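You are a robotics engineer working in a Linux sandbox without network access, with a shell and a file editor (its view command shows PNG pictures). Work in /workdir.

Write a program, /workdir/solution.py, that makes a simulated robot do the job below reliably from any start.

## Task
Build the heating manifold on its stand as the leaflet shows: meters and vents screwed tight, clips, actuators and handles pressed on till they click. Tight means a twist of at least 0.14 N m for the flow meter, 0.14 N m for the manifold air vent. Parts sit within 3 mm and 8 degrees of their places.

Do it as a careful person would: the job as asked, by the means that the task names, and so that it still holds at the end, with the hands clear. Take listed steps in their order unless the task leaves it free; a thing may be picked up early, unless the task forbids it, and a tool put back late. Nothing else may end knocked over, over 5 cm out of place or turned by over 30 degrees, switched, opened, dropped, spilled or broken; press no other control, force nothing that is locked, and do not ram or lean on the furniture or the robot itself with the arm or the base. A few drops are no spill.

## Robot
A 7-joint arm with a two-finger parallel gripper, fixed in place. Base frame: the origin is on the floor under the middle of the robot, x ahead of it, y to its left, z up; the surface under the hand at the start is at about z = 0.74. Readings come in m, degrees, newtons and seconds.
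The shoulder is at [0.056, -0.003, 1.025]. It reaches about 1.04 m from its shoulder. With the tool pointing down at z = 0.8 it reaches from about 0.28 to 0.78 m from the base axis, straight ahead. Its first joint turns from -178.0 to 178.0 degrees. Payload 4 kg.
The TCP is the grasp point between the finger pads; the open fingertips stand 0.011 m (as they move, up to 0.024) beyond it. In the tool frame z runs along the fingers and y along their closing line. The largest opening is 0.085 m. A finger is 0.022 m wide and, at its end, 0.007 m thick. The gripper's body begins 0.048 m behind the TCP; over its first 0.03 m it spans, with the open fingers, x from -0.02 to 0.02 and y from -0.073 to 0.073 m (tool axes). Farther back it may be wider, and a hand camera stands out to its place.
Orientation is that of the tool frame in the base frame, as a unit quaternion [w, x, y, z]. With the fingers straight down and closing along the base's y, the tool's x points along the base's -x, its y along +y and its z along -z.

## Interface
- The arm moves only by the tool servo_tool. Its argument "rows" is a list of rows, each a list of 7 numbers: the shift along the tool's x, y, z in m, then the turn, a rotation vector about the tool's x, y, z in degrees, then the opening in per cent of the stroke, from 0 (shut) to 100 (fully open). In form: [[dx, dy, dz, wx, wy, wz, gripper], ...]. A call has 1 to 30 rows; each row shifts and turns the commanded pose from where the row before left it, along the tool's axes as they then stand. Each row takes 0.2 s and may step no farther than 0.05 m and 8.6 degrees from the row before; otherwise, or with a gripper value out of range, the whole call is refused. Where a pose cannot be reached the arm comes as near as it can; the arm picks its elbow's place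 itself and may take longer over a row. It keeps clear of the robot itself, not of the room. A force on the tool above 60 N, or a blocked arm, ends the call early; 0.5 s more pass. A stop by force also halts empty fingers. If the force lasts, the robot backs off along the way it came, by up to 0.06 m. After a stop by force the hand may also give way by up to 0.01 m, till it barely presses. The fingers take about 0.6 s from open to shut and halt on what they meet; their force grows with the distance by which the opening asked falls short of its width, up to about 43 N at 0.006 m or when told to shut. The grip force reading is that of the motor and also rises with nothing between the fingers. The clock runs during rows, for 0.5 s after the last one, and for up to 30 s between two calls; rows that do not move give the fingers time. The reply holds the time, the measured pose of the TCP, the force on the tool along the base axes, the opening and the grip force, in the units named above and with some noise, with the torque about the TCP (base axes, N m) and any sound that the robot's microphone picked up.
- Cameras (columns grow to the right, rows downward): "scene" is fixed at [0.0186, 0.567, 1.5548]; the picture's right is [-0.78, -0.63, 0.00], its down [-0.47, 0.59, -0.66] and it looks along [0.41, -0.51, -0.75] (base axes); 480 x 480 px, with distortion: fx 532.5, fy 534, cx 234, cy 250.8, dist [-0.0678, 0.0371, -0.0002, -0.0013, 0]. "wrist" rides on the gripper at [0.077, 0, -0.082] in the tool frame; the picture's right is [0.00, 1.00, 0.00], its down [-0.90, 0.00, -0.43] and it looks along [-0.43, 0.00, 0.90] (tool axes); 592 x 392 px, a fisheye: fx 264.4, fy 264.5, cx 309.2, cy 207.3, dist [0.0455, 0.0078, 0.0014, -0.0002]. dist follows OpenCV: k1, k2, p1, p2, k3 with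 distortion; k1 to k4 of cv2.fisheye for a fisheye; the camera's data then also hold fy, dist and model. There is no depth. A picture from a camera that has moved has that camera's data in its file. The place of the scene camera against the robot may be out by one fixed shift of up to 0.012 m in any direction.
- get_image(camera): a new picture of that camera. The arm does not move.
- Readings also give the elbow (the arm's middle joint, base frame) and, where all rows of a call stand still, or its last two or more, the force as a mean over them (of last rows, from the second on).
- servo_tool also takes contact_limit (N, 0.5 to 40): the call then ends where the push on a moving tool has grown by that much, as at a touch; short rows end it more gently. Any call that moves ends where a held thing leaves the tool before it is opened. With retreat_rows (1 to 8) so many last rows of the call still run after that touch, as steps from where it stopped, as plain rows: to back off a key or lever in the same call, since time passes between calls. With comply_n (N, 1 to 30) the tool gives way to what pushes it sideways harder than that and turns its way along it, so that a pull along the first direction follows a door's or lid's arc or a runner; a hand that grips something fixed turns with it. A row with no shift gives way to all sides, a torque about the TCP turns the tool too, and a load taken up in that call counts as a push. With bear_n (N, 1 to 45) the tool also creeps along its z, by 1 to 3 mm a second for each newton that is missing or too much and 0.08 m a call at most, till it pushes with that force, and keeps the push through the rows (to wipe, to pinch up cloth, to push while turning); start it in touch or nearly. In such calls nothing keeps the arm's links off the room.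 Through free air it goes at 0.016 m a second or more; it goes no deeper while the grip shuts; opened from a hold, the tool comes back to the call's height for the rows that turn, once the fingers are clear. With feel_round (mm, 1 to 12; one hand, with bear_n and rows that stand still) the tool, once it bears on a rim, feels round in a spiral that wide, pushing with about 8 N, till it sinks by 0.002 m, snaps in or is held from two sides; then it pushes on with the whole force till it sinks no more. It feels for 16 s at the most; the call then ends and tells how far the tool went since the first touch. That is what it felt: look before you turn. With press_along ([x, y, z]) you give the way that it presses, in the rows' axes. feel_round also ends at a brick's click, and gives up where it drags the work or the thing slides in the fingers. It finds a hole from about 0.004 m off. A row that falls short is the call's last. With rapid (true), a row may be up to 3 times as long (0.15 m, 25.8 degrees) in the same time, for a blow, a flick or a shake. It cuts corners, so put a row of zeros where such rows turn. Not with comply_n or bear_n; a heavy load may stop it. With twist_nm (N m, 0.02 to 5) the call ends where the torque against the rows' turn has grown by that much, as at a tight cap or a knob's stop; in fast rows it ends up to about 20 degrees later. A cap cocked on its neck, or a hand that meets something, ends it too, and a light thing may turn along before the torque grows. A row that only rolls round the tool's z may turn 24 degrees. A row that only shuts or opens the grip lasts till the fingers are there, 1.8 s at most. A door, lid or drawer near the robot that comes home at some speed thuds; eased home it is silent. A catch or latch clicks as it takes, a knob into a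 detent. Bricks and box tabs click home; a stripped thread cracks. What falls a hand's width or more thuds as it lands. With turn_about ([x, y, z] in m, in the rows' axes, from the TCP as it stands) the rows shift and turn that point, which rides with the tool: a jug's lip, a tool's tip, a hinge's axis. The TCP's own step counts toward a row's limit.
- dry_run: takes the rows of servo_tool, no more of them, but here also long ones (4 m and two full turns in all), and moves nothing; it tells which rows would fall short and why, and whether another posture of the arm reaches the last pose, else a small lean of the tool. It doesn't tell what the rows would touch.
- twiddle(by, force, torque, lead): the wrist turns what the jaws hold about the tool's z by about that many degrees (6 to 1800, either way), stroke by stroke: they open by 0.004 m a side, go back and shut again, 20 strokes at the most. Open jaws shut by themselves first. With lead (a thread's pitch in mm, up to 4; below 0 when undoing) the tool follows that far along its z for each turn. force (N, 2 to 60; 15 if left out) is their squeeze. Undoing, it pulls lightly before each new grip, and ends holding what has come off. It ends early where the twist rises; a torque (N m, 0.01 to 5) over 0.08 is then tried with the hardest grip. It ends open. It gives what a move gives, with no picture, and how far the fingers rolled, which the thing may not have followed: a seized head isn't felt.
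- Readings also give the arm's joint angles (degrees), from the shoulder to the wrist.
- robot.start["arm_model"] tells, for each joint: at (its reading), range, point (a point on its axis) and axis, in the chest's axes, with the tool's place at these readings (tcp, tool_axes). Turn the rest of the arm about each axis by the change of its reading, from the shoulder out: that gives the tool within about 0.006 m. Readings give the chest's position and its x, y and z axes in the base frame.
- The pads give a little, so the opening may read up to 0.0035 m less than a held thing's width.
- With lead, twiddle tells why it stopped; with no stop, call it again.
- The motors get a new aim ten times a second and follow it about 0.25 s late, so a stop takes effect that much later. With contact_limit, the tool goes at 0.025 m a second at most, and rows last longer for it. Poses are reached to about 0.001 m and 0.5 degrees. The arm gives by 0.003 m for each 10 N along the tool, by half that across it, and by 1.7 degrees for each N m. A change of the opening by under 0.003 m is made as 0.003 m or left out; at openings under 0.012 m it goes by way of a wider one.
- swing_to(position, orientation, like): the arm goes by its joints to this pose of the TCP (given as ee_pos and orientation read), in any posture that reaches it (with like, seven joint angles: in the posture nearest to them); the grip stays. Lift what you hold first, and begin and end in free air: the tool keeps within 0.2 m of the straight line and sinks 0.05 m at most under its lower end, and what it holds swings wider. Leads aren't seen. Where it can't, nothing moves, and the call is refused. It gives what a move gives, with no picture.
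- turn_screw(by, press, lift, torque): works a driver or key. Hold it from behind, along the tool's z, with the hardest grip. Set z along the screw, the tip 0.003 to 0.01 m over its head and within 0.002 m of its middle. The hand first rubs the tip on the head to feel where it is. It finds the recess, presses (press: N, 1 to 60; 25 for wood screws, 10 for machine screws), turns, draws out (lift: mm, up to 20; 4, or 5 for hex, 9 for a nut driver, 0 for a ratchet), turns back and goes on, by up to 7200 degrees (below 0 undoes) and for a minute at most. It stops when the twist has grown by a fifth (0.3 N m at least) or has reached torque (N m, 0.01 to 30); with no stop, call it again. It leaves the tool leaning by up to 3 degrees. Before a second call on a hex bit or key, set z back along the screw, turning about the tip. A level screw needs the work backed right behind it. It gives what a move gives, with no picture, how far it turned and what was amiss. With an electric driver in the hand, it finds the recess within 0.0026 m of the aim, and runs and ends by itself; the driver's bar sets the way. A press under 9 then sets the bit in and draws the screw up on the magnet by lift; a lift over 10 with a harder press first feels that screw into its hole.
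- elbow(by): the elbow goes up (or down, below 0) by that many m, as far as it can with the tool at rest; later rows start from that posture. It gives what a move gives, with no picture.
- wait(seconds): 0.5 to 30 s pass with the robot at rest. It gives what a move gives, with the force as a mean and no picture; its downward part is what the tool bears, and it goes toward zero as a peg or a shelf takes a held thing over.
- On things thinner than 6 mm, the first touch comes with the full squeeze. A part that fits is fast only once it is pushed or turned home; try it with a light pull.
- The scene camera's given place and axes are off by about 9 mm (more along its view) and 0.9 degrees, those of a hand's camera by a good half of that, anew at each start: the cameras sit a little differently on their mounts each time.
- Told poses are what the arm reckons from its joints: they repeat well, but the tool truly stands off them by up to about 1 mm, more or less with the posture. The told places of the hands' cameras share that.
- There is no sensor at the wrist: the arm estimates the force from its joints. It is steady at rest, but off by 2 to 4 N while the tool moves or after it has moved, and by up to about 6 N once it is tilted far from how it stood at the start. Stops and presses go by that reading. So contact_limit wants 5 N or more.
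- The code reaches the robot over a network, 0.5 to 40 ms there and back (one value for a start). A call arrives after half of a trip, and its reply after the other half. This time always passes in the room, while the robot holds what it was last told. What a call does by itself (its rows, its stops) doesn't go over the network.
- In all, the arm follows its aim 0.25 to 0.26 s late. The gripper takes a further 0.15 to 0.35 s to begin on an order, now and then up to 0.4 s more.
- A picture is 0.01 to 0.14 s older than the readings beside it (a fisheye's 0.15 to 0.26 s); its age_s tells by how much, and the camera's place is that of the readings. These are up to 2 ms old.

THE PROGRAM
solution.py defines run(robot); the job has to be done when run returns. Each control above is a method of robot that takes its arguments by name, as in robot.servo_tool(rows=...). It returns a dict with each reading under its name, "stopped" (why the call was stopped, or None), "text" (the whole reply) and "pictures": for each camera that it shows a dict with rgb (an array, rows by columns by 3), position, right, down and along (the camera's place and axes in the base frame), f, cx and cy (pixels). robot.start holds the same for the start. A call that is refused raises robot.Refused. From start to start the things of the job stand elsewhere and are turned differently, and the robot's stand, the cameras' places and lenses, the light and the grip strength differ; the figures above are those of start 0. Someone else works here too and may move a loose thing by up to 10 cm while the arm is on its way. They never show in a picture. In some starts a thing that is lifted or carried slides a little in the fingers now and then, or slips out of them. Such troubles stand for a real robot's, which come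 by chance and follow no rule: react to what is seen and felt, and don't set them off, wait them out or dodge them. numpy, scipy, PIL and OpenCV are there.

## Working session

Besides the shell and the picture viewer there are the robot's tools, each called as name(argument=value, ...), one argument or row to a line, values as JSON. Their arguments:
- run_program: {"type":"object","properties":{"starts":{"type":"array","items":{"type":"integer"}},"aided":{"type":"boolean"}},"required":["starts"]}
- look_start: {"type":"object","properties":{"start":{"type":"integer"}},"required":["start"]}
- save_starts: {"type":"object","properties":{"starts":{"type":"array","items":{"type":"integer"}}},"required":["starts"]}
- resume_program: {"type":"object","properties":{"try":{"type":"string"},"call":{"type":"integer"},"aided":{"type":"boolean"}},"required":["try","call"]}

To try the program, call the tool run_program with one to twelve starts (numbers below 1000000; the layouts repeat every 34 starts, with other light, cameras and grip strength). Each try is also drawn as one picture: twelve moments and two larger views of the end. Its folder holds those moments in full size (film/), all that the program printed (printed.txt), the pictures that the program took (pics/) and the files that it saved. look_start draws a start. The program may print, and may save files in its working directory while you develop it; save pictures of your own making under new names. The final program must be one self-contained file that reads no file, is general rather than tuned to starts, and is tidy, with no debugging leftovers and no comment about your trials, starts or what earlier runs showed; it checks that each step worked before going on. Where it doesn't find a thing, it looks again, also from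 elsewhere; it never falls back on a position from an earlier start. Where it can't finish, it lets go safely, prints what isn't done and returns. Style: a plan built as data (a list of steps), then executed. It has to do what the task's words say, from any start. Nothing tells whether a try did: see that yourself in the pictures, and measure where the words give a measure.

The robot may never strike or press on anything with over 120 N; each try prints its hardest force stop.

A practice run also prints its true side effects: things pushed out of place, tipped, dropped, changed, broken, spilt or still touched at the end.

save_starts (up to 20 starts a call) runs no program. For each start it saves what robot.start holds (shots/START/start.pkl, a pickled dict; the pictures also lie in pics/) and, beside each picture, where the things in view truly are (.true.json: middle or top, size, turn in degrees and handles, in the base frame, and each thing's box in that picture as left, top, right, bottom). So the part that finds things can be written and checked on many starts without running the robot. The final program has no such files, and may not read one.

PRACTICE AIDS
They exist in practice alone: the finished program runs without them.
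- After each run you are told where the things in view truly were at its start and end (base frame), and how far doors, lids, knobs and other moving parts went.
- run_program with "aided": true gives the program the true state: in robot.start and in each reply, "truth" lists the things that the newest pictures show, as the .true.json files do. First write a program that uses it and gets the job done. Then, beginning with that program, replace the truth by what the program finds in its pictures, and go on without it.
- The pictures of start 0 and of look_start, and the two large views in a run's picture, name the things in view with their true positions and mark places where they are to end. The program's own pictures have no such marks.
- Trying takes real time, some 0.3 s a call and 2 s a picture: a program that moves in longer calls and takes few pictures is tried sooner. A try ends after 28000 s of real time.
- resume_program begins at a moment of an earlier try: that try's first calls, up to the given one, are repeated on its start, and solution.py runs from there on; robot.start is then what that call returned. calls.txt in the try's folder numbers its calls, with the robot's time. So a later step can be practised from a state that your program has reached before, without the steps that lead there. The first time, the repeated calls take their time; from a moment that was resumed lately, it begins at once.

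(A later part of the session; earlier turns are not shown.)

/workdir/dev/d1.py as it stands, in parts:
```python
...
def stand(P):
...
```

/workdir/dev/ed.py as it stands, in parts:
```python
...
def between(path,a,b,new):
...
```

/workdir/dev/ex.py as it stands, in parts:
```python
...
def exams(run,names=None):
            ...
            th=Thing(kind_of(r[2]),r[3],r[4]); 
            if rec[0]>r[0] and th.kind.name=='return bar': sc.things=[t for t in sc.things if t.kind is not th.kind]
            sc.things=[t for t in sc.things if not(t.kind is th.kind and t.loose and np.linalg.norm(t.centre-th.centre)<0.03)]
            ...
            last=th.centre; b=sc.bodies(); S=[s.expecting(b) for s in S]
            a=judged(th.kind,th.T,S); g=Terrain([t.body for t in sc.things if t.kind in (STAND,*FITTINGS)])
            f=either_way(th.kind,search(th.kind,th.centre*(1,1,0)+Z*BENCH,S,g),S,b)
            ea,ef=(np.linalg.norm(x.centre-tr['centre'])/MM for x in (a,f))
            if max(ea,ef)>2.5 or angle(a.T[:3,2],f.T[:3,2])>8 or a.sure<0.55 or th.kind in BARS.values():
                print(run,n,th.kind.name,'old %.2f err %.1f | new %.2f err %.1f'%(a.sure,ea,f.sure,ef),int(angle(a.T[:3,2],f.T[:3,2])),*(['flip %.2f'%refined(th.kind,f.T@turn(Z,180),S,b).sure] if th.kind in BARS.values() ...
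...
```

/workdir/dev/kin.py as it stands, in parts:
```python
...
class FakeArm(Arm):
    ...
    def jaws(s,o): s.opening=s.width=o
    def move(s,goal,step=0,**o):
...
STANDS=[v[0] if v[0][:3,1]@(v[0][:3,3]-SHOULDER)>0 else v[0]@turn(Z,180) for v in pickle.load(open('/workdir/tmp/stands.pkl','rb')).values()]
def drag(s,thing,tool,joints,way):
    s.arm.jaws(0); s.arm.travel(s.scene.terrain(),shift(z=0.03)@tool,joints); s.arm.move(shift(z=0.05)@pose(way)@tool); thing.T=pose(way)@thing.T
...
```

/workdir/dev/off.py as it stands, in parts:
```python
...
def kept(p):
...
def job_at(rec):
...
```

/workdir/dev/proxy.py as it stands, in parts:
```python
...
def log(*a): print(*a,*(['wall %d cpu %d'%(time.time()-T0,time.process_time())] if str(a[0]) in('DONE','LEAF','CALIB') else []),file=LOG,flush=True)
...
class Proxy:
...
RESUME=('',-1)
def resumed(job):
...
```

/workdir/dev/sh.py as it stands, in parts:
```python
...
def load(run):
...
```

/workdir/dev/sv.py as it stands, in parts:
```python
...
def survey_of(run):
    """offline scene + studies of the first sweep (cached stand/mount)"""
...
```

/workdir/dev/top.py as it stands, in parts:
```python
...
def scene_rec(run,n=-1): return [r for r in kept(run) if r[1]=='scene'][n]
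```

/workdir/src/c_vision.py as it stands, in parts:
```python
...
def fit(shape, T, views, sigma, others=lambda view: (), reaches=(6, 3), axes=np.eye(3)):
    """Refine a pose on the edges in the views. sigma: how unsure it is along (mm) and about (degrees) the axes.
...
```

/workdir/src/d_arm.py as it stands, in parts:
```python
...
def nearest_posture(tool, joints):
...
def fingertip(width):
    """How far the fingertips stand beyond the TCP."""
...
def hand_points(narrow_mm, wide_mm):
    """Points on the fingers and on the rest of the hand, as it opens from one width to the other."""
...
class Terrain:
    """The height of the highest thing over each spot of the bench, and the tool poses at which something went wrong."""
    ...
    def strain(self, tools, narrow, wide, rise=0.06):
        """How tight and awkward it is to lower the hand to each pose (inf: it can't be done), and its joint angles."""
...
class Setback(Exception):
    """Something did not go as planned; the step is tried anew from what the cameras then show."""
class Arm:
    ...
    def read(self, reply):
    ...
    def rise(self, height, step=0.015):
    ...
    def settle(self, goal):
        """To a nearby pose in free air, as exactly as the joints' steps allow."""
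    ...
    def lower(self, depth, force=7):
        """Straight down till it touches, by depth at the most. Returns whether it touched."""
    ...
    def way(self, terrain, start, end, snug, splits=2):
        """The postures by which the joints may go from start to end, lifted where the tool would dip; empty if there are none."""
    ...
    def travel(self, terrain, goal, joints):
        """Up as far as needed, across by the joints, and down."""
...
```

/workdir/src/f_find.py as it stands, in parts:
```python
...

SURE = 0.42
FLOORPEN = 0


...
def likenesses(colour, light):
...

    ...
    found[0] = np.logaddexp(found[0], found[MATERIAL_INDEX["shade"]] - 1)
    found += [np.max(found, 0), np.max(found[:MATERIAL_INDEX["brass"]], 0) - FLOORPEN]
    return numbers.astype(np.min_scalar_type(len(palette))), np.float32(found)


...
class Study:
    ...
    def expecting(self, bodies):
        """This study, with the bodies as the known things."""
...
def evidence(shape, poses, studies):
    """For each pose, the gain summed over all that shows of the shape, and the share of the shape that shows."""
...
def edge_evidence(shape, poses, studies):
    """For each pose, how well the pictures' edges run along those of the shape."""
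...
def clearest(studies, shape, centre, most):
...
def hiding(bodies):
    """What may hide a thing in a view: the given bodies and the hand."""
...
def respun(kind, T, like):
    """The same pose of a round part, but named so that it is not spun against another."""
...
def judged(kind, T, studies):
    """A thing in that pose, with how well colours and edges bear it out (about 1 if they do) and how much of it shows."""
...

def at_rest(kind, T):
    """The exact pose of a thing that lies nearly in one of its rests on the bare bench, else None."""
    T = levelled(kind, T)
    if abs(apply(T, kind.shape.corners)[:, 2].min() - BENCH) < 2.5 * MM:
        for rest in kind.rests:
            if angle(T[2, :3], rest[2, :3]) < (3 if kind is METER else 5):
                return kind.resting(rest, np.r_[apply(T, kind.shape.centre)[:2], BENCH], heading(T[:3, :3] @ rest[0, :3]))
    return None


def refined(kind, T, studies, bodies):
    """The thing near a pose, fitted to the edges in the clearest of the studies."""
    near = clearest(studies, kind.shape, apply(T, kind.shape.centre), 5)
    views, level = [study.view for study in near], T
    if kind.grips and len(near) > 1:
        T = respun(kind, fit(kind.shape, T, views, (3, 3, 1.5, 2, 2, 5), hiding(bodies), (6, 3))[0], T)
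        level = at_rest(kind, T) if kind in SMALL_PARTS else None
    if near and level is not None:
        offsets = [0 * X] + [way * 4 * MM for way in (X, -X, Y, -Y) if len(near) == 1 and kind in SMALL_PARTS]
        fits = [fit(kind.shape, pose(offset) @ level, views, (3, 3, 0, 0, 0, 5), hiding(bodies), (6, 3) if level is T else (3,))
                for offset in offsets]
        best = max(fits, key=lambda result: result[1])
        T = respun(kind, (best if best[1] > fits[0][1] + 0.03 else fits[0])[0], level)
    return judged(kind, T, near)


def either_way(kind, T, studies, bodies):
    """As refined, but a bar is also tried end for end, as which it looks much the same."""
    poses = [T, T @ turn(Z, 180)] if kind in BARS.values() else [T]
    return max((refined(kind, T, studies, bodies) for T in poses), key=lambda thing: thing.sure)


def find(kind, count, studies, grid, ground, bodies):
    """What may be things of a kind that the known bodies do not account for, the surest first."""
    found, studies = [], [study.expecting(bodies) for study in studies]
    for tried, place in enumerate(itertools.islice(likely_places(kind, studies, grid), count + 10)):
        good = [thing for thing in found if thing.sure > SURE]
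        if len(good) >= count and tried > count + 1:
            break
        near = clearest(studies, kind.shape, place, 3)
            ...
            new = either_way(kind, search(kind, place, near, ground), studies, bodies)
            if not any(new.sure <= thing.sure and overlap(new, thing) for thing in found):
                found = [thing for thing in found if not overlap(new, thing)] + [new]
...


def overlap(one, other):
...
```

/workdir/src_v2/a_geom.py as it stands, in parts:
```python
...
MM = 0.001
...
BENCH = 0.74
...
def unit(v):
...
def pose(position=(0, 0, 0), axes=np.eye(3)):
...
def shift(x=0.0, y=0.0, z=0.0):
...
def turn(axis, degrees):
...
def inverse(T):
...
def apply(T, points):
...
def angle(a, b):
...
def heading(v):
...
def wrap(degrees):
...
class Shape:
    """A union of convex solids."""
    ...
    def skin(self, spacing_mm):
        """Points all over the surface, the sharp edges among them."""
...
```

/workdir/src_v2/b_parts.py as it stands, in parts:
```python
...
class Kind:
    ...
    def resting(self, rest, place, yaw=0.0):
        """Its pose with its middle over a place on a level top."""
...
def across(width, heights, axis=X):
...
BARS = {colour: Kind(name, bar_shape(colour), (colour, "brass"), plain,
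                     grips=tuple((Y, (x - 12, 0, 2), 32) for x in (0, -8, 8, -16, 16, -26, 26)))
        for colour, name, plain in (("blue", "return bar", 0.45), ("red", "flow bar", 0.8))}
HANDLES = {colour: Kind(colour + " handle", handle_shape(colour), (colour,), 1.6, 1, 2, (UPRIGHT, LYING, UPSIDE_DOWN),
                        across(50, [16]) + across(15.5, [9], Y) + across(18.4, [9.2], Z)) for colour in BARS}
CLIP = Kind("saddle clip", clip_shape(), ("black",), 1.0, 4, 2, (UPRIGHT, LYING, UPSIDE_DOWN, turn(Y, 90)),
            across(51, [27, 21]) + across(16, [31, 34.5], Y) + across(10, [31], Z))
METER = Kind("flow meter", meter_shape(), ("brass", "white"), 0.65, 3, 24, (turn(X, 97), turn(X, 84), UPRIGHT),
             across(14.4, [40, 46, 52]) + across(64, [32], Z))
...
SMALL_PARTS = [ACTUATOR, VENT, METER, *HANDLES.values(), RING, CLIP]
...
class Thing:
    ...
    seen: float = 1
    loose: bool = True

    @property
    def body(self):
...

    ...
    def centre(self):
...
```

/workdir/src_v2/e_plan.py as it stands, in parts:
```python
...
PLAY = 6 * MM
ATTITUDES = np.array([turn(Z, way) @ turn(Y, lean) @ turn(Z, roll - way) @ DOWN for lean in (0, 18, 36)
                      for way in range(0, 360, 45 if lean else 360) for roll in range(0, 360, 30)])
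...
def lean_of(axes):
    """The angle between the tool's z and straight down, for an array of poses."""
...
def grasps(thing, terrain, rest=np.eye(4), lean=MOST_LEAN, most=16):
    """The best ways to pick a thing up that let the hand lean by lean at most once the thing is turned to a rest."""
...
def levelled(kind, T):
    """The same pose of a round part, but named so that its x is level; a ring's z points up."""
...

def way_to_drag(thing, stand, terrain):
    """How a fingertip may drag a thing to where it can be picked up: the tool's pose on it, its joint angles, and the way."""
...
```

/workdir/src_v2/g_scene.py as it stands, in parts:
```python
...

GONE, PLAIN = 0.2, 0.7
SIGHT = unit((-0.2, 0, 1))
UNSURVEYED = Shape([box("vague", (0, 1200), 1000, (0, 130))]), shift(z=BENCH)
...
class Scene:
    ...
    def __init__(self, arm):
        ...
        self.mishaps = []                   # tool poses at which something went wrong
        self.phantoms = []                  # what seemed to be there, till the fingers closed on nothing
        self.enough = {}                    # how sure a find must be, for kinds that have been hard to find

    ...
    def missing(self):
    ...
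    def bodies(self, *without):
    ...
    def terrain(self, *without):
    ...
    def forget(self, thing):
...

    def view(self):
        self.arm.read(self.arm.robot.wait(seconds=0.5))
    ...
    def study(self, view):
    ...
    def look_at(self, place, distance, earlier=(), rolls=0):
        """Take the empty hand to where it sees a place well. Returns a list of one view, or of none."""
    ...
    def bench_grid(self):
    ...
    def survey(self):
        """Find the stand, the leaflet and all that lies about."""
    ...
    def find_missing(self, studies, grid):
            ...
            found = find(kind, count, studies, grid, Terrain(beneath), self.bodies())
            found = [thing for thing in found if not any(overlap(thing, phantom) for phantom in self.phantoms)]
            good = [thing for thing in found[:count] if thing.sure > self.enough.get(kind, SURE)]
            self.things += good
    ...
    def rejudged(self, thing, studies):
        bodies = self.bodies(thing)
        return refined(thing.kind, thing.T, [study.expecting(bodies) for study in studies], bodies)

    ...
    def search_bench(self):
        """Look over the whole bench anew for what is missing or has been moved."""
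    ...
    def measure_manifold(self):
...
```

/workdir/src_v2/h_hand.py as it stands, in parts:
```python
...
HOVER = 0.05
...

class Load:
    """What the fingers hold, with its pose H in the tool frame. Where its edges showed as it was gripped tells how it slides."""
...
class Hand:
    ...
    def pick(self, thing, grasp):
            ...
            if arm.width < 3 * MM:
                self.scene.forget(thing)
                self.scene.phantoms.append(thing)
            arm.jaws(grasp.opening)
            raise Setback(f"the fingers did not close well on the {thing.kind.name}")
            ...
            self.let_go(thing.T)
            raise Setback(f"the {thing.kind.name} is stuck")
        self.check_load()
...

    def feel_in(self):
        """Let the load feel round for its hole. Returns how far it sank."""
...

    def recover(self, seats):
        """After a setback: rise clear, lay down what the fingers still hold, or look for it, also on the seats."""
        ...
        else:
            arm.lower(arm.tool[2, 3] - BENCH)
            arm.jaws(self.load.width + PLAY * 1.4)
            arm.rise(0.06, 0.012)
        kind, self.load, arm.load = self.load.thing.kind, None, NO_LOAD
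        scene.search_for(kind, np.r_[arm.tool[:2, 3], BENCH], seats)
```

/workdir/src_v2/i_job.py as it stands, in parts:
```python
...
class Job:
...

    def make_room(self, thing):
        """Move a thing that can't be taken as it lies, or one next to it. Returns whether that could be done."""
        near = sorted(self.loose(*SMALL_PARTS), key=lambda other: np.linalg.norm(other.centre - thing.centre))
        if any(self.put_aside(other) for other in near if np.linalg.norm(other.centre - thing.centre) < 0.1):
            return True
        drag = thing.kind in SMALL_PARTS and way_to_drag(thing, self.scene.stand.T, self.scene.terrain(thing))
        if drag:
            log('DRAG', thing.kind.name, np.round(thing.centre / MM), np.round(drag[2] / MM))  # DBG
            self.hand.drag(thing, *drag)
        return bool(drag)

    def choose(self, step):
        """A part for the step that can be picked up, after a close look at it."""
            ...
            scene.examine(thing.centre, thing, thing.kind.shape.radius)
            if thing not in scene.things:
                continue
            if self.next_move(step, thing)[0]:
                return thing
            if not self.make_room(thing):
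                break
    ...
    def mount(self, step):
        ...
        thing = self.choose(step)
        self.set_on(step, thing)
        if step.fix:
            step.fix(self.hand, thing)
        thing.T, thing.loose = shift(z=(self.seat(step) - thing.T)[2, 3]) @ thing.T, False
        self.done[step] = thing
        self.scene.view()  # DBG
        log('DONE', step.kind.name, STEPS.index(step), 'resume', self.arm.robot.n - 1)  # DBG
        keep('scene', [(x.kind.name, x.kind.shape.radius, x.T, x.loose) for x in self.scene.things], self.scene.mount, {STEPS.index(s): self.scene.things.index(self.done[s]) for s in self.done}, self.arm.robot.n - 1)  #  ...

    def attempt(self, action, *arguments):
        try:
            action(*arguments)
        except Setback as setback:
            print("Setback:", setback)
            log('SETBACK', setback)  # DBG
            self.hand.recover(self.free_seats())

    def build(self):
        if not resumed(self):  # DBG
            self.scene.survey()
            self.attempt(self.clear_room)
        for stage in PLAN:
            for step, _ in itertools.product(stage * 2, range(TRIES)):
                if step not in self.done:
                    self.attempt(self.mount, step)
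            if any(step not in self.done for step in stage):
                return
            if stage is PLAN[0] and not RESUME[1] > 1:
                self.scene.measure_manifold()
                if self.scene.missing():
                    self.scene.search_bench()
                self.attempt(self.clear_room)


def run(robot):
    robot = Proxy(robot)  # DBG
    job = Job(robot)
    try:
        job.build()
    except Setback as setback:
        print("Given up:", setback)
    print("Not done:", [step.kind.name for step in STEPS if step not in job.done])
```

```bash
cd /workdir && cat > tmp/e.py <<'E'
from dev.ed import *
between('f_find','def at_rest(','def find(','''def at_rest(kind, T):
    """The nearest pose in which a thing rests on the bare bench, and how far off that is (about 1: as far as a fit errs)."""
    T = levelled(kind, T)
    rest = min(kind.rests, key=lambda rest: angle(T[2, :3], rest[2, :3]))
    lift = apply(T, kind.shape.corners)[:, 2].min() - BENCH
    level = kind.resting(rest, np.r_[apply(T, kind.shape.centre)[:2], BENCH], heading(T[:3, :3] @ rest[0, :3]))
    return level, max(lift / (2.5 * MM), angle(T[2, :3], rest[2, :3]) / (3 if kind is METER else 5))


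def refined(kind, T, studies, bodies):
    """The thing near a pose, fitted to the edges in the clearest of the studies."""
    near = clearest(studies, kind.shape, apply(T, kind.shape.centre), 5)
    views, others, level, off, support = [study.view for study in near], hiding(bodies), T, 0, 0
    if kind.grips and len(near) > 1:
        free, support = fit(kind.shape, T, views, (3, 3, 1.5, 2, 2, 5), others)
        T = respun(kind, free, T)
        level, off = at_rest(kind, T) if kind in SMALL_PARTS else (T, np.inf)
    if near and off < 3:
        offsets = [0 * X] + [way * 4 * MM for way in (X, -X, Y, -Y) if kind is CLIP or len(near) == 1 and kind in SMALL_PARTS]
        fits = [fit(kind.shape, pose(offset) @ level, views, (3, 3, 0, 0, 0, 5), others, (6, 3) if level is T else (5, 3))
                for offset in offsets]
        best = max(fits, key=lambda result: result[1] + 0.03 * (result is fits[0]))
        if off < 1 or best[1] > 0.9 * support:
            T = respun(kind, best[0], level)
    return judged(kind, T, near)


def either_way(kind, T, studies, bodies):
    """As refined, but a bar is also tried as the other bar and end for end, as which it looks much the same."""
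    thing = refined(kind, T, studies, bodies)
    if kind not in BARS.values() or thing.sure < GONE:
        return thing
    near = clearest(studies, kind.shape, thing.centre, 5)
    kind = max(BARS.values(), key=lambda other: evidence(other.shape, thing.T[None], near)[0])
    ways = [refined(kind, thing.T @ turn(Z, yaw), studies, bodies) for yaw in (0, 180)]
    return max(ways, key=lambda way: way.sure)


''')
sub('f_find','''            if not any(new.sure <=''','''            if new.kind is kind and not any(new.sure <=''')
sub('f_find','SURE = 0.42\nFLOORPEN = 0\n','GONE, SURE, PLAIN = 0.2, 0.42, 0.7\nFLOORPEN = 1\n')
sub('g_scene','GONE, PLAIN = 0.2, 0.7\n','')
E
./py tmp/e.py; cat > dev/t5.py <<'E'
from dev.ex import *
from dev.sv import survey_of, RUNS
L.log=lambda *a:None
ENDS=Shape([s for s in BARS['red'].shape.solids if abs(s.centre[0])>0.1])
def cmp(tag,kind,T,S,b,tr):
    out=[]
    hs=[refined(kind,T@turn(Z,y),S,b) for y in (0,180)]
    hs.sort(key=lambda h:abs(wrap(heading(h.T[:3,0])-tr['yaw'])))
    near=clearest(S,kind.shape,hs[0].centre,5)
    for h in hs:
        (c,),(n,)=evidence(ENDS,h.T[None],near)
        out.append((h.sure,c/(n+.25),edge_evidence(ENDS,h.T[None],near)[0]/(n+.25),fit(ENDS,h.T,[s.view for s in near],(0.5,)*6,hiding(b+[h.body]),(3,))[1]))
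    ev=[evidence(k.shape,hs[0].T[None],near)[0][0] for k in sorted(BARS.values(),key=lambda k:k is not kind)]
    print(tag,kind.name[:4],np.array(out[0]),np.array(out[0])-out[1],np.array(ev),flush=True)
if sys.argv[1]=='a':
  for run in '031_start9 031_start2 031_start6 030_start5 031_start7 031_start21 030_start23 030_start21'.split():
    for n,sc,th,S,tr in exams(run,('flow bar','return bar')):
        sc.things=[t for t in sc.things if t.kind is not th.kind]; b=sc.bodies(); cmp(run,th.kind,th.T,[s.expecting(b) for s in S],b,tr)
else:
  for run in RUNS:
    sc,S,truth=survey_of(run)
    for kind in BARS.values():
        f=find(kind,1,S,sc.bench_grid(),Terrain([sc.stand.body]),sc.bodies())[0]
        cmp(run,kind,f.T,S,sc.bodies(),[x for x in truth if x['name']==kind.name][0])
E
./py -m dev.t5 a > tmp/a.txt & ./py -m dev.t5 b > tmp/b.txt; wait; cat tmp/a.txt tmp/b.txt
```

```text
031_start9 retu [1.29 1.67 0.38 0.41] [0.25 0.49 0.12 0.19] [2.19 1.57]
031_start9 flow [1.53 1.66 0.45 0.54] [0.14 0.56 0.17 0.34] [2.97 2.02]
031_start2 retu [1.44 1.61 0.46 0.52] [0.4  0.65 0.1  0.32] [2.52 1.32]
031_start2 flow [1.34 1.46 0.53 0.58] [0.22 0.38 0.17 0.26] [2.61 0.88]
031_start6 retu [1.11 1.56 0.43 0.5 ] [0.01 0.36 0.17 0.25] [1.67 0.61]
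031_start6 flow [1.57 1.73 0.55 0.54] [0.35 0.66 0.16 0.29] [3.04 2.2 ]
030_start5 retu [1.25 1.97 0.47 0.58] [0.37 0.58 0.23 0.29] [2.09 0.57]
030_start5 flow [1.55 1.39 0.54 0.63] [0.15 0.34 0.27 0.35] [2.83 2.23]
031_start7 retu [2.13 1.43 0.51 0.62] [0.22 0.36 0.18 0.3 ] [2.95 2.11]
031_start7 retu [2.25 1.52 0.54 0.58] [0.18 0.51 0.05 0.24] [3.29 2.27]
031_start7 retu [2.2  1.51 0.53 0.62] [0.23 0.46 0.21 0.3 ] [3.06 2.05]
031_start7 retu [2.1  1.42 0.53 0.61] [0.05 0.59 0.04 0.28] [3.06 2.09]
031_start7 retu [2.3  1.49 0.52 0.63] [0.51 0.41 0.21 0.32] [3.14 2.08]
031_start7 retu [2.36 1.45 0.56 0.59] [0.09 0.6  0.06 0.26] [3.38 2.2 ]
031_start7 flow [0.92 1.66 0.47 0.56] [0.15 0.68 0.15 0.33] [2.29 0.74]
031_start7 retu [2.46 1.66 0.58 0.63] [0.63 0.7  0.26 0.34] [3.44 2.12]
031_start21 retu [2.35 1.56 0.47 0.56] [0.44 0.53 0.01 0.21] [2.99 2.11]
031_start21 flow [1.34 1.18 0.58 0.58] [0.02 0.22 0.15 0.24] [2.19 1.63]
030_start23 retu [1.94 1.49 0.5  0.58] [0.31 0.36 0.1  0.25] [2.56 2.09]
030_start23 flow [1.51 1.51 0.55 0.58] [0.25 0.42 0.17 0.3 ] [2.9  1.26]
030_start21 retu [2.5  1.51 0.48 0.55] [0.67 0.47 0.03 0.21] [3.07 2.11]
030_start21 flow [1.29 1.18 0.56 0.59] [0.03 0.18 0.16 0.26] [2.14 1.68]
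031_start0 retu [1.07 1.9  0.52 0.62] [0.3  0.9  0.22 0.4 ] [4.35 1.45]
031_start0 flow [1.51 1.68 0.58 0.48] [0.59 0.19 0.17 0.21] [5.59 1.88]
031_start1 retu [1.21 1.55 0.56 0.53] [0.44 0.61 0.24 0.31] [4.5  1.33]
031_start1 flow [1.56 1.64 0.54 0.56] [0.39 0.11 0.2  0.28] [6.91 3.57]
031_start2 retu [1.59 1.66 0.49 0.47] [0.32 0.6  0.2  0.27] [5.71 2.97]
031_start2 flow [1.25 1.76 0.53 0.52] [0.38 0.54 0.27 0.32] [6.53 3.01]
031_start4 retu [0.78 1.71 0.43 0.47] [0.32 0.51 0.18 0.23] [3.24 0.23]
031_start4 flow [0.55 1.34 0.47 0.49] [0.29 0.82 0.28 0.32] [2.68 0.98]
031_start5 retu [1.12 1.7  0.48 0.55] [0.24 0.43 0.24 0.26] [4.06 0.21]
031_start5 flow [1.08 1.81 0.59 0.6 ] [0.27 0.86 0.34 0.38] [4.93 2.37]
031_start6 retu [1.02 1.51 0.47 0.39] [0.24 0.07 0.2  0.17] [3.58 0.52]
031_start6 flow [1.47 1.63 0.53 0.5 ] [0.33 0.26 0.22 0.25] [6.36 3.08]
031_start7 retu [0.76 1.55 0.58 0.54] [0.4  0.64 0.3  0.27] [2.65 0.36]
031_start7 flow [1.38 1.82 0.56 0.49] [0.46 0.42 0.23 0.24] [5.75 3.08]
031_start8 retu [1.15 1.76 0.58 0.55] [0.41 0.75 0.22 0.3 ] [3.73 1.06]
031_start8 flow [1.38 1.76 0.6  0.56] [0.41 0.48 0.23 0.29] [5.82 2.22]
031_start9 retu [1.42 1.61 0.48 0.41] [0.35 0.15 0.23 0.19] [5.01 2.33]
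031_start9 flow [1.01 1.8  0.55 0.5 ] [0.32 0.89 0.3  0.31] [5.66 3.31]
031_start10 retu [1.15 1.77 0.52 0.55] [0.17 0.72 0.15 0.3 ] [3.71 1.28]
031_start10 flow [1.29 1.76 0.58 0.54] [0.44 0.89 0.26 0.34] [6.33 2.55]
031_start11 retu [1.15 1.65 0.56 0.43] [0.35 0.31 0.29 0.2 ] [4.34 1.87]
031_start11 flow [1.16 1.76 0.49 0.46] [0.31 0.53 0.26 0.29] [5.78 2.55]
031_start21 retu [0.87 1.59 0.55 0.56] [0.22 0.81 0.19 0.32] [2.57 0.58]
031_start21 flow [0.82 1.18 0.49 0.5 ] [0.35 0.91 0.29 0.34] [4.12 1.97]
030_start23 retu [1.01 1.74 0.59 0.62] [0.22 0.56 0.28 0.36] [3.65 1.5 ]
030_start23 flow [1.35 1.58 0.52 0.55] [0.5  0.64 0.27 0.34] [6.85 2.91]
```

```bash
cd /workdir && cat > tmp/e.py <<'E'
from dev.ed import *
between('f_find','def either_way(','def find(','''def either_way(kind, T, studies, bodies):
    """As refined; but a bar looks much the same end for end and in the other colour, so it is tried in these ways, too."""
    thing = refined(kind, T, studies, bodies)
    near = clearest(studies, kind.shape, thing.centre, 5)
    if kind not in BARS.values() or len(near) < 2:
        return thing
    if kind is not max(BARS.values(), key=lambda bar: evidence(bar.shape, thing.T[None], near)[0][0]):
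        return Thing(kind, T, 0, thing.seen)
    return max(thing, refined(kind, thing.T @ turn(Z, 180), studies, bodies), key=lambda bar: fit(
        BAR_ENDS, bar.T, [study.view for study in near], (0.5,) * 6, hiding([*bodies, bar.body]), (3,))[1])


''')
sub('f_find','if new.kind is kind and not any','if not any')
sub('b_parts','''HANDLES = {''','''BAR_ENDS = Shape([solid for solid in BARS["red"].shape.solids if abs(solid.centre[0]) > 0.1])
HANDLES = {''')
sub('b_parts',' + across(18.4, [9.2], Z))',')')
sub('g_scene','return refined(thing.kind, thing.T, [study','return either_way(thing.kind, thing.T, [study')
sub('g_scene','''            found = [thing for thing in found if not any(overlap(thing, phantom) for phantom in self.phantoms)]
''','''            taken = self.phantoms + [thing for thing in self.things if thing.kind is kind or thing.kind.grips and thing.loose]
            found = [thing for thing in found if not any(overlap(thing, other) for other in taken)]
''')
sub('/workdir/dev/ex.py',"a=judged(th.kind,th.T,S);","a=either_way(th.kind,th.T,S,b);")
sub('/workdir/dev/ex.py',"if max(ea,ef)>2.5 or angle(a.T[:3,2],f.T[:3,2])>8 or a.sure<0.55 or th.kind in BARS.values():","if th.sure>0.1 and (max(ea,ef)>2.2 or angle(a.T[:3,2],f.T[:3,2])>8 or a.sure<0.55):")
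E
./py tmp/e.py; (./py -m dev.ex 031_start9 031_start2 031_start6 030_start5 > tmp/a.txt; cp tmp/m.png tmp/m1.png ) & ./py -m dev.ex 031_start7 031_start21 030_start23 030_start21 > tmp/b.txt; wait; cat tmp/a.txt tmp/b.txt
```

```text
031_start2 74 saddle clip old 1.14 err 0.8 | new 0.71 err 8.6 0
031_start6 45 saddle clip old 0.79 err 0.4 | new 0.84 err 4.0 0
030_start23 96 saddle clip old 0.52 err 1.4 | new 0.52 err 1.4 0
030_start23 157 flow meter old 0.91 err 1.2 | new 0.14 err 9.9 2
```

```bash
cd /workdir && cat > dev/slips.py <<'E'
import sys,glob,re,collections
C=collections.Counter()
for r in sorted(sum([glob.glob('/workdir/runs/'+p+'*') for p in sys.argv[1:]],[])):
    try: Ls=open(r+'/log.txt').read().split('\n')
    except Exception: continue
    cur=None;n=0;out=[];t0=0;t=0;pos=''
    for l in Ls:
        m=re.match(r'\d+ \w+ (\S+) ([\d.]+) \[([^\]]*)\]',l)
        if m:
            t=float(m[2]); pos=m[3]
            if 'move<pick' in m[1] or 'rise<pick' in m[1] and t-t0>6: t0=t
        m=re.match(r'(MOVE|ASIDE) (\w+ ?[a-z]*) (True|False)?',l)
        if m: cur=m[2].strip(); last=m[3]; n+=1; C[cur]+=1
        if l.startswith('SETBACK') and ('slipped' in l or 'left the tool' in l): out.append('%s%s#%d +%.0fs z%d'%(cur,'*'*(last=='True'),n,t-t0,float(pos.split()[2])))
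    if n: print(r.split('/')[-1],n,out)
print(C)
E
./py -m dev.slips 029 030 031; grep -h -e "  set flow" -e "  set air" -e "  screw" runs/031_start21/log.txt runs/030_start23/log.txt runs/029*/log.txt| grep -B1 screw | grep -v "^--" | sed 's/stopped: the twist at the wrist rose to the //' | cut -c1-110 | paste - - | awk '{$1=$1};1' | cut -c1-200
```

```text
029_start3 35 []
030_start21 17 []
030_start23 44 ['saddle clip#11 +9s z855', 'saddle clip#14 +8s z887', 'red handle#22 +21s z766', 'air vent#32 +2s z821']
030_start5 35 ['saddle clip#11 +7s z827', 'saddle clip#29 +3s z817']
031_start2 30 ['saddle clip#10 +4s z818']
031_start21 40 ['red handle#20 +8s z804']
031_start6 10 []
031_start7 23 ['saddle clip#11 +13s z800', 'red handle#21 +8s z836']
031_start9 11 []
Counter({'saddle clip': 116, 'blue handle': 26, 'actuator': 25, 'red handle': 22, 'flow meter': 16, 'lock ring': 14, 'return bar': 9, 'flow bar': 9, 'air vent': 8})
set flow meter True [-0. 0. 5.1] [2.5 0.4 1.7] screw flow meter 0 the twist at the wrist rose to the torque asked for -3.0
set flow meter True [0.4 0.5 4.8] [1.8 0.5 2. ] screw flow meter 0 the twist at the wrist rose to the torque asked for -3.7
set flow meter True [0.5 0.5 4.5] [1.4 0.1 2.4] screw flow meter 0 the twist at the wrist rose to the torque asked for -4.5
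set air vent True [0.5 0.1 4.6] [3.6 1.3 3.3] screw air vent 0 the twist at the wrist rose to the torque asked for -3.1
set air vent True [ 0.3 -0.5 4.3] [ 1.3 -0.1 2.8] screw air vent 0 the twist at the wrist rose to the torque asked for -3.8
set flow meter True [-0.2 0.4 4.3] [ 1. 0.6 -0.7] screw flow meter 0 the twist at the wrist rose to the torque asked for -4.8
set flow meter True [-0.1 -0.1 6.7] [3. 0.8 0.6] screw flow meter 0 the twist at the wrist rose to the torque asked for -4.6
set flow meter True [-0.4 0. 4.9] [1.4 1. 0.1] screw flow meter 0 the twist at the wrist rose to the torque asked for -4.4
set air vent True [0.3 0. 5.2] [ 0.7 -0.3 -0.7] screw air vent 0 the twist at the wrist rose to the torque asked for -3.5
set air vent True [0.3 0. 4.5] [ 0.9 0.3 -0.6] screw air vent 0 the twist at the wrist rose to the torque asked for -4.7
set flow meter [-0.1 0.5 4.6] [-0.5 0.5 0.3] screw flow meter 0 the twist at the wrist rose to the torque asked for -4.0
set flow meter [0. 0.1 6.5] [ 0.1 -3.8 4.1] screw flow meter 0 the twist at the wrist rose to the torque asked for -4.0
set flow meter [0.4 0.4 4.8] [ 0.5 -2.9 6.8] screw flow meter 0 the twist at the wrist rose to the torque asked for -4.4
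set air vent [-0.4 -0.7 11.5] [-0.9 -3.7 3.7] screw air vent 0 the twist at the wrist rose to the torque asked for -4.1
set air vent [-0.1 -0.2 4.1] [ 0.3 -1.6 4.5] screw air vent 0 the twist at the wrist rose to the torque asked for -3.0
```

```bash
cd /workdir && for r in 030_start23 030_start5 031_start2 031_start21 031_start7; do grep -e "^MOVE" -e "^ASIDE" -e "SETBACK.*slipped" -e "SETBACK.*left the" -e "SLID" runs/$r/log.txt | awk '/^MOVE|^ASIDE/{m=$0; s=""} /SLID/{s=s" SLID"} /SETBACK/{print substr(m,1,100), s}'; done; echo; grep -h -e "^MOVE" -e "^ASIDE" -e SLID runs/031*/log.txt | awk '/^MOVE|^ASIDE/{m=$0;n++} /SLID/{print substr(m,1,70), "|", $0}' | cut -c1-170
```

```text
MOVE saddle clip False cost 3.5 lean 34 55 w 0.051000000000000004 [ 485. -359.  748.] [ 485. -359.   
MOVE saddle clip False cost 3.6 lean 34 55 w 0.051000000000000004 [531. 459. 748.] [523. 481. 740.] 
MOVE red handle False cost 3.0 lean 30 30 w 0.05 [656.  42. 748.] [ 614. -233.  748.] 
MOVE air vent False cost 0.3 lean 5 5 w 0.028399999999999998 [495. 237. 754.] [509. 255. 754.] 
ASIDE saddle clip [ 422. -279.  748.] [555. -80. 740.] 
ASIDE saddle clip [ 555. -200.  758.] [ 554. -200.  740.] 
MOVE saddle clip False cost 4.4 lean 34 55 w 0.051000000000000004 [531. 409. 748.] [524. 480. 740.] 
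MOVE red handle False cost 2.7 lean 35 35 w 0.05 [728. 264. 748.] [623.  29. 747.] 
MOVE saddle clip False cost 8.0 lean 34 55 w 0.051000000000000004 [ 485. -190.  748.] [ 485. -190.   
MOVE red handle False cost 3.1 lean 44 45 w 0.05 [ 592. -251.  748.] [ 525. -230.  740.] 

ASIDE lock ring [513. 159. 747.] [364. 480. 740.] |   inhand lock ring 116 0.44 SLID 0.56 [0.2 0.  0.5] 0.7
MOVE saddle clip False cost 3.9 lean 34 55 w 0.051000000000000004 [524 |   inhand saddle clip 339 0.05 SLID 0.41 [0.6 0.  0.9] -0.5
MOVE saddle clip True cost 1.1 lean 0 0 w 0.051000000000000004 [524. 3 |   inhand saddle clip 271 0.06 SLID 0.35 [0.3 0.  3.2] 0.1
MOVE blue handle False cost 3.1 lean 44 45 w 0.05 [ 425. -332.  748.]  |   inhand blue handle 192 0.57 SLID 0.63 [-1.6  0.   2.2] 0.5
MOVE red handle False cost 3.1 lean 44 45 w 0.05 [ 525. -320.  747.] [ |   inhand red handle 205 0.57 SLID 0.65 [-1.7  0.   2.1] 2.3
MOVE flow bar True cost 1.1 lean 0 0 w 0.032 [335.  92. 782.] [ 570. - |   inhand flow bar 859 0.38 SLID 0.51 [-0.1  0.   2.6] 0.2
ASIDE lock ring [539. 189. 747.] [ 406. -390.  740.] |   inhand lock ring 116 0.56 SLID 0.62 [0.3 0.  0.3] 0.4
```

```bash
cd /workdir && cat > tmp/e.py <<'E'
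from dev.ed import *
between('e_plan','def way_to_drag(',None,'''def pushes(thing, way, terrain, whole):
    """The cost, the tool's first pose and the joint angles of the best push of a thing along a way with the shut fingertips."""
    points, ahead = apply(thing.T, thing.kind.shape.skin(4)), unit(way)
    to = points - thing.centre
    rear = thing.centre + ahead * (to @ ahead)[np.abs(to @ np.cross(ahead, Z)) < 0.011].min()
    tips = ATTITUDES @ shift(z=-fingertip(0))
    lowest = (hand_points(0, 0)[0] @ tips[:, 2, :3].T).min(0) + tips[:, 2, 3]
    tips[:, 2, 3] += points[:, 2].min() + 3 * MM - lowest
    for gap in (0.013, 0.019, 0.026, 0.034):
        tools = shift(*(rear - ahead * gap)[:2]) @ tips
        cost, joints = whole.strain(tools, 0, 0)
        k = np.nonzero(np.isfinite(cost))[0]
        for share in (0.35, 0.7, 1):
            cost[k] += terrain.strain(pose((way + ahead * 5 * MM) * share) @ tools[k], 0, 0)[0] / 3
        cost += lean_of(tools) / 30 + np.abs(tools[:, :3, 0] @ ahead) + 50 * gap
        yield cost.min(), tools[cost.argmin()], joints[cost.argmin()]


def way_to_push(thing, stand, terrain, whole):
    """How to push a thing to where it can be picked up: the tool's first pose, its joint angles, and the way."""
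    for length in (0.03, 0.06, 0.1):
        found = []
        for direction in range(0, 360, 30):
            way = apply(turn(Z, direction), X * length)
            path = np.array([pose(way * share) @ thing.T for share in np.linspace(0.1, 1, 10)])
            there = Thing(thing.kind, path[-1])
            x, y, _ = apply(inverse(stand), there.centre)
            if abs(x) < 0.58 and -0.22 < y < 0.36 and terrain.gap(path, thing.kind.shape.skin(4), 0).min() > -2.5 * MM:
                cost, tool, joints = min(pushes(thing, way, terrain, whole), key=lambda push: push[0])
                picks = grasps(there, terrain, there.T, most=4) if np.isfinite(cost) else []
                if len(picks) == 4:
                    found.append((cost + picks[-1].cost, tool, joints, way))
        if found:
            return min(found, key=lambda push: push[0])[1:]
    return None
''')
between('h_hand','    def drag(','    def feel_in','''    def push(self, thing, tool, joints, way):
        """Slide a thing along with the shut fingertips."""
        arm = self.arm
        arm.jaws(0)
        self.scene.mishaps.append(tool)
        arm.travel(self.scene.terrain(), shift(z=HOVER) @ tool, joints)
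        arm.settle(shift(z=0.025) @ tool)
        if not arm.lower(0.025) or arm.tool[2, 3] < tool[2, 3] + 2 * MM:
            arm.move(pose(way + unit(way) * 5 * MM + Z * MM) @ arm.aim, 0.004, contact_limit=12)
            thing.T = pose((arm.tool - tool)[:3, 3] * (1, 1, 0) - unit(way) * 5 * MM) @ thing.T
            arm.move(pose(-unit(way) * 3 * MM) @ arm.aim)
        arm.rise(0.06, 0.01)

''')
sub('i_job','''        drag = thing.kind in SMALL_PARTS and way_to_drag(thing, self.scene.stand.T, self.scene.terrain(thing))
        if drag:
            log('DRAG', thing.kind.name, np.round(thing.centre / MM), np.round(drag[2] / MM))  # DBG
            self.hand.drag(thing, *drag)
        return bool(drag)
''','''        push = thing.kind in SMALL_PARTS and way_to_push(thing, scene.stand.T, scene.terrain(thing), scene.terrain())
        if push:
            log('PUSH', thing.kind.name, np.round(thing.centre / MM), np.round(push[2] / MM), int(lean_of(push[0])))  # DBG
            self.hand.push(thing, *push)
        return bool(push)
''')
sub('i_job','''        near = sorted(self.loose(*SMALL_PARTS), key''','''        scene, near = self.scene, sorted(self.loose(*SMALL_PARTS), key''')
sub('h_hand','''                self.scene.forget(thing)
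                self.scene.phantoms.append(thing)
''','''                self.scene.missed(thing)
''')
sub('g_scene','''    def view(self):''','''    def missed(self, thing):
        """The fingers have closed on nothing. The second time at one place, what shows there is taken for a phantom."""
        if any(overlap(thing, other) for other in self.misses):
            self.forget(thing)
            self.phantoms.append(thing)
        self.misses.append(Thing(thing.kind, thing.T))

    def view(self):''')
sub('g_scene','''        self.phantoms = []                  # what seemed to be there, till the fingers closed on nothing
''','''        self.misses, self.phantoms = [], []
''')
E
./py tmp/e.py; cat > dev/t1.py <<'E'
from dev.top import *
run='031_start6'
K=kept(run); rec=scene_rec(run); j=job_at(rec); sc=j.scene; j.done={}
for t in j.loose(CLIP):
    t0=time.time(); p=way_to_push(t,sc.stand.T,sc.terrain(t),sc.terrain()); print(time.time()-t0,t.centre,p,lean_of(p[0]))
E
./py -m dev.t1; cat dev/kin.py
```

```text
3.5575764179229736 [ 0.73 -0.37  0.75] (array([[-0.  , -0.81,  0.59,  0.78],
       [-1.  ,  0.  , -0.  , -0.37],
       [-0.  , -0.59, -0.81,  0.77],
       [ 0.  ,  0.  ,  0.  ,  1.  ]]), array([-34.26,  67.37,  -0.  ,  55.31, -38.33,  32.25, -27.38]), array([-0.03,  0.  ,  0.  ])) 35.99999999978393
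"""kinematic dry run of the whole job on random layouts: kin.py seed0 seed1"""
from dev.off import *
import dev.lib as L, collections
STAT=collections.defaultdict(list); NOTE=[]
L.log=lambda *a: NOTE.append(' '.join(map(str,a))) if a[0] in('SETBACK','ASIDE','DRAG') else STAT['moves'].append(1) if a[0]=='MOVE' else None
L.print=lambda *a:None; L.resumed=lambda j:False
class FakeArm(Arm):
    def __init__(s):
        s.heard='';s.load=NO_LOAD; s.joints=np.array([0,12,0,85,0,83,0.]); s.tool=s.aim=s.bound_for=tool_and_forearm(s.joints[None])[0][0]; s.width=s.opening=0; s.force=0; s.robot=type('R',(),dict(n=0,twiddle=None))
    def hold(s,n=2,**o):
        if 'bear_n' in o: s.heard='snap'
    def order(s,c,**k): return dict(stopped='torque asked')
    def jaws(s,o): s.opening=s.width=o
    def move(s,goal,step=0,**o):
        q=nearest_posture(goal,s.joints)
        if q is None: NOTE.append('unreachable move'); return
        s.joints=q; s.tool=s.aim=goal
    def swing(s,goal,q,splits=2):
        STAT['deg'].append(abs(q-s.joints).max())
        if len(s.load): STAT['high'].append(goal[2,3]-BENCH)
        s.joints=q; s.tool=s.aim=goal
def pick(s,thing,grasp):
    s.reach_round(thing,grasp); s.arm.width=grasp.width; s.load=type('Ld',(),dict(thing=thing,width=grasp.width,H=inverse(grasp.G),follow=lambda s,v:None))()
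    s.arm.load=apply(s.load.H,thing.kind.shape.skin(10)); s.scene.forget(thing); s.arm.rise(0.055)
lt=Hand.lower_to
Hand.pick=pick; Hand.lower_to=lambda s,T,h,b: lt(s,T,h,0)
Scene.view=lambda s:type('V',(),dict(tool=s.arm.tool,eye=(s.arm.tool@CAMERA)[:3,3])); Scene.study=lambda s,v:None; Scene.rejudged=lambda s,t,st:t; Scene.take_stock=lambda *a:None; Scene.survey=lambda s:None
Scene.refitted=lambda s,b,v,l:b.T; Scene.measure_manifold=lambda s:None; Scene.search_bench=lambda s:None
def sf(s,kind,place,seats): raise Setback('lost')
Scene.search_for=sf
STANDS=[v[0] if v[0][:3,1]@(v[0][:3,3]-SHOULDER)>0 else v[0]@turn(Z,180) for v in pickle.load(open('/workdir/tmp/stands.pkl','rb')).values()]
def drag(s,thing,tool,joints,way):
    s.arm.jaws(0); s.arm.travel(s.scene.terrain(),shift(z=0.03)@tool,joints); s.arm.move(shift(z=0.05)@pose(way)@tool); thing.T=pose(way)@thing.T
Hand.drag=drag
FIX=[(HOLDERS[0],(-260,71)),(HOLDERS[1],(-374,-59)),(CRADLE,(190,-190)),(CRADLE,(-190,-190))]
def layout(seed,gap=4):
    rng=np.random.default_rng(seed); S=STANDS[seed%len(STANDS)]
    job=Job.__new__(Job); job.arm=FakeArm(); job.scene=sc=Scene(job.arm); job.hand=Hand(job.arm,sc); job.done={}; sc.unknown=[]
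    sc.stand=Thing(STAND,S,loose=False); sc.things=[sc.stand,Thing(LEAFLET_ROOM,S@at(10,205),loose=False)]+[Thing(k,S@at(*p)) for k,p in FIX]
    sc.things+=[Thing(BARS['red'],S@at(-190,-190,46.5)),Thing(BARS['blue'],S@at(190,-190,46.5))]
    if np.linalg.norm((sc.things[-1].centre-SHOULDER)[:2])<0.3: sc.things[-1].T=S@at(250,0,40)@turn(Z,90)
    for k in SMALL_PARTS:
        for _ in range(k.count):
            te=sc.terrain()
            while True:
                p=apply(S,(rng.uniform(-.53,.53),rng.uniform(-.26,.15),0)); r=np.linalg.norm((p-SHOULDER)[:2])
                T=k.resting(k.rests[0] if k in(RING,METER,VENT) else LYING,p,rng.uniform(0,360))
                if 0.3<r<0.9 and te.under(apply(T,k.shape.skin(4)),gap).max()<BENCH+1e-4: break
            sc.things.append(Thing(k,T))
    return job
if __name__=='__main__':
    for seed in range(int(sys.argv[1]),int(sys.argv[2])):
        job=layout(seed); STAT.clear(); NOTE.clear(); t=time.time()
        try: job.build()
        except Setback as e: NOTE.append('GAVE UP '+str(e))
        c=collections.Counter(n.split('[')[0] for n in NOTE)
        print(seed,'done',len(job.done),'moves',len(STAT['moves']),'deg',int(sum(STAT['deg'])),'high',np.round(np.percentile(STAT['high'],[50,90,100]),2),'%ds'%(time.time()-t),dict(c),flush=True)
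```

```bash
cd /workdir && cat > tmp/e.py <<'E'
from dev.ed import *
sub('f_find','GONE, SURE, PLAIN = 0.2, 0.42, 0.7\nFLOORPEN = 1\n','GONE, SURE, PLAIN = 0.2, 0.42, 0.7\n')
sub('f_find','- FLOORPEN]','- 1]')
sub('h_hand','''class Load:''','''class Stuck(Setback):
    """A part stays where it is under a light pull."""


class Load:''')
sub('h_hand','raise Setback(f"the {thing.kind.name} is stuck")','raise Stuck(f"the {thing.kind.name} is stuck")')
sub('i_job','''        self.set_on(step, thing)
        if step.fix:
            step.fix(self.hand, thing)
''','''        try:
            self.set_on(step, thing)
        except Stuck:
            if np.linalg.norm(thing.centre - apply(self.seat(step), step.kind.shape.centre)) > step.proud * MM:
                raise
            self.arm.heard = "snap"         # it has taken hold on its seat already
        if step.fix:
            step.fix(self.hand, thing)
''')
between('i_job','    def attempt(',None,'''    def attempt(self, action, *arguments):
        try:
            action(*arguments)
        except (Setback, ValueError, IndexError) as setback:
            print("Setback:", setback)
            log('SETBACK', setback, '' if isinstance(setback, Setback) else 'BUG ' + __import__('traceback').format_exc())  # DBG
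            with contextlib.suppress(Setback):
                self.hand.recover(self.free_seats())

    def build(self):
        if not resumed(self):  # DBG
            self.scene.survey()
            self.attempt(self.clear_room)
        for stage in PLAN:
            for step, _ in itertools.product(stage * 2, range(TRIES)):
                if step not in self.done:
                    self.attempt(self.mount, step)
            if any(step not in self.done for step in stage):
                return
            if stage is PLAN[0] and not RESUME[1] > 1:
                self.scene.measure_manifold()
                if self.scene.missing():
                    self.scene.search_bench()
                self.attempt(self.clear_room)


def run(robot):
    robot = Proxy(robot)  # DBG
    job = Job(robot)
    try:
        job.build()
        job.hand.stand_clear()
    except Setback as setback:
        print("Given up:", setback)
    left = [step.kind.name for step in STEPS if step not in job.done]
    print("Not done: " + ", ".join(left) if left else "The manifold is built.")
''')
sub('h_hand','''    def recover(self''','''    def stand_clear(self):
        self.scene.look_at(self.scene.stand.centre, 0.4)

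    def recover(self''')
sub('/workdir/dev/kin.py',"'DRAG'","'PUSH'")
between('/workdir/dev/kin.py','def drag(','FIX=','')
E
./py tmp/e.py; (./py -m dev.kin 0 6 > tmp/a.txt & ./py -m dev.kin 6 12 > tmp/b.txt; wait; cat tmp/a.txt tmp/b.txt) | cut -c1-260
```

```text
0 done 19 moves 34 deg 9569 high [0.19 0.31 0.35] 63s {'ASIDE flow meter ': 1}
1 done 19 moves 36 deg 10234 high [0.19 0.29 0.39] 50s {'PUSH blue handle ': 1}
2 done 19 moves 31 deg 9551 high [0.18 0.29 0.36] 39s {'ASIDE actuator ': 1, 'ASIDE flow meter ': 1}
3 done 19 moves 35 deg 11222 high [0.11 0.29 0.34] 48s {'ASIDE saddle clip ': 1, 'ASIDE lock ring ': 1, 'ASIDE actuator ': 1, 'PUSH red handle ': 1}
4 done 19 moves 34 deg 10615 high [0.2  0.3  0.43] 53s {'ASIDE saddle clip ': 1, 'ASIDE actuator ': 1, 'PUSH red handle ': 1}
5 done 5 moves 11 deg 2859 high [0.1  0.27 0.28] 19s {'ASIDE lock ring ': 1, 'SETBACK no free way for the arm ': 1, 'unreachable move': 6, 'SETBACK lost ': 12}
6 done 19 moves 33 deg 8757 high [0.21 0.29 0.36] 57s {}
7 done 19 moves 33 deg 10194 high [0.18 0.31 0.35] 45s {'ASIDE saddle clip ': 1, 'ASIDE air vent ': 1}
8 done 19 moves 38 deg 9615 high [0.13 0.28 0.33] 47s {}
9 done 19 moves 35 deg 9235 high [0.2  0.31 0.35] 44s {'ASIDE saddle clip ': 1}
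10 done 19 moves 34 deg 9700 high [0.19 0.33 0.37] 44s {}
11 done 19 moves 35 deg 10021 high [0.16 0.3  0.39] 51s {'ASIDE air vent ': 1, 'ASIDE flow meter ': 1}
```

```bash
cd /workdir && cat > tmp/e.py <<'E'
from dev.ed import *
sub('b_parts','''    loose: bool = True
''','''    loose: bool = True
    tries: int = 0                      # how often it has been tried since it was last pushed elsewhere
''')
between('i_job','    def make_room(','    def choose(','''    def push_aside(self, thing):
        """Push a part to where it lies more handily. Returns whether that could be done."""
        scene, thing.tries = self.scene, 0
        push = thing.kind in SMALL_PARTS and way_to_push(thing, scene.stand.T, scene.terrain(thing), scene.terrain())
        if push:
            log('PUSH', thing.kind.name, np.round(thing.centre / MM), np.round(push[2] / MM), int(lean_of(push[0])))  # DBG
            self.hand.push(thing, *push)
        return bool(push)

    def make_room(self, thing):
        """Move a thing that can't be taken as it lies, or one next to it. Returns whether that could be done."""
        near = [other for other in self.loose(*SMALL_PARTS) if np.linalg.norm(other.centre - thing.centre) < 0.1]
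        near.sort(key=lambda other: np.linalg.norm(other.centre - thing.centre))
        return any(map(self.put_aside, near)) or any(map(self.push_aside, near))

''')
sub('i_job','''            if thing not in scene.things:
                continue
            if self.next_move(step, thing)[0]:
                return thing
''','''            if thing not in scene.things or thing.tries >= 2 and self.push_aside(thing):
                continue
            if self.next_move(step, thing)[0]:
                thing.tries += 1
                return thing
''')
sub('h_hand','''            arm.lower(arm.tool[2, 3] - BENCH)
            arm.jaws(self.load.width + PLAY * 1.4)
            arm.rise(0.06, 0.012)
        kind''','''            arm.lower(arm.tool[2, 3] - BENCH)
            if not self.slipped():
                return self.let_go(arm.tool @ self.load.H)
            self.back_off()
        kind''')
sub('e_plan','''    for length in (0.03, 0.06, 0.1):
        found = []''','''    for length in (0.03, 0.06, 0.1) if thing.centre[2] < BENCH + 0.05 else ():
        found = []''')
sub('/workdir/dev/kin.py',"""        q=nearest_posture(goal,s.joints)
""","""        if o.get('contact_limit')==7 and len(s.load): goal=shift(z=max(0,BENCH-apply(goal,s.load)[:,2].min()))@goal
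        q=nearest_posture(goal,s.joints)
""")
E
./py tmp/e.py; (./py -m dev.kin 5 6 > tmp/a.txt & ./py -m dev.kin 12 14 > tmp/b.txt; wait; cat tmp/a.txt tmp/b.txt) | cut -c1-260
```

```text
5 done 19 moves 41 deg 10893 high [0.1  0.27 0.34] 98s {'ASIDE lock ring ': 1, 'SETBACK no free way for the arm ': 3, 'unreachable move': 18}
12 done 19 moves 35 deg 9952 high [0.18 0.3  0.36] 64s {'ASIDE flow meter ': 1}
13 done 19 moves 35 deg 10587 high [0.18 0.32 0.35] 49s {'ASIDE air vent ': 1, 'PUSH red handle ': 1}
```

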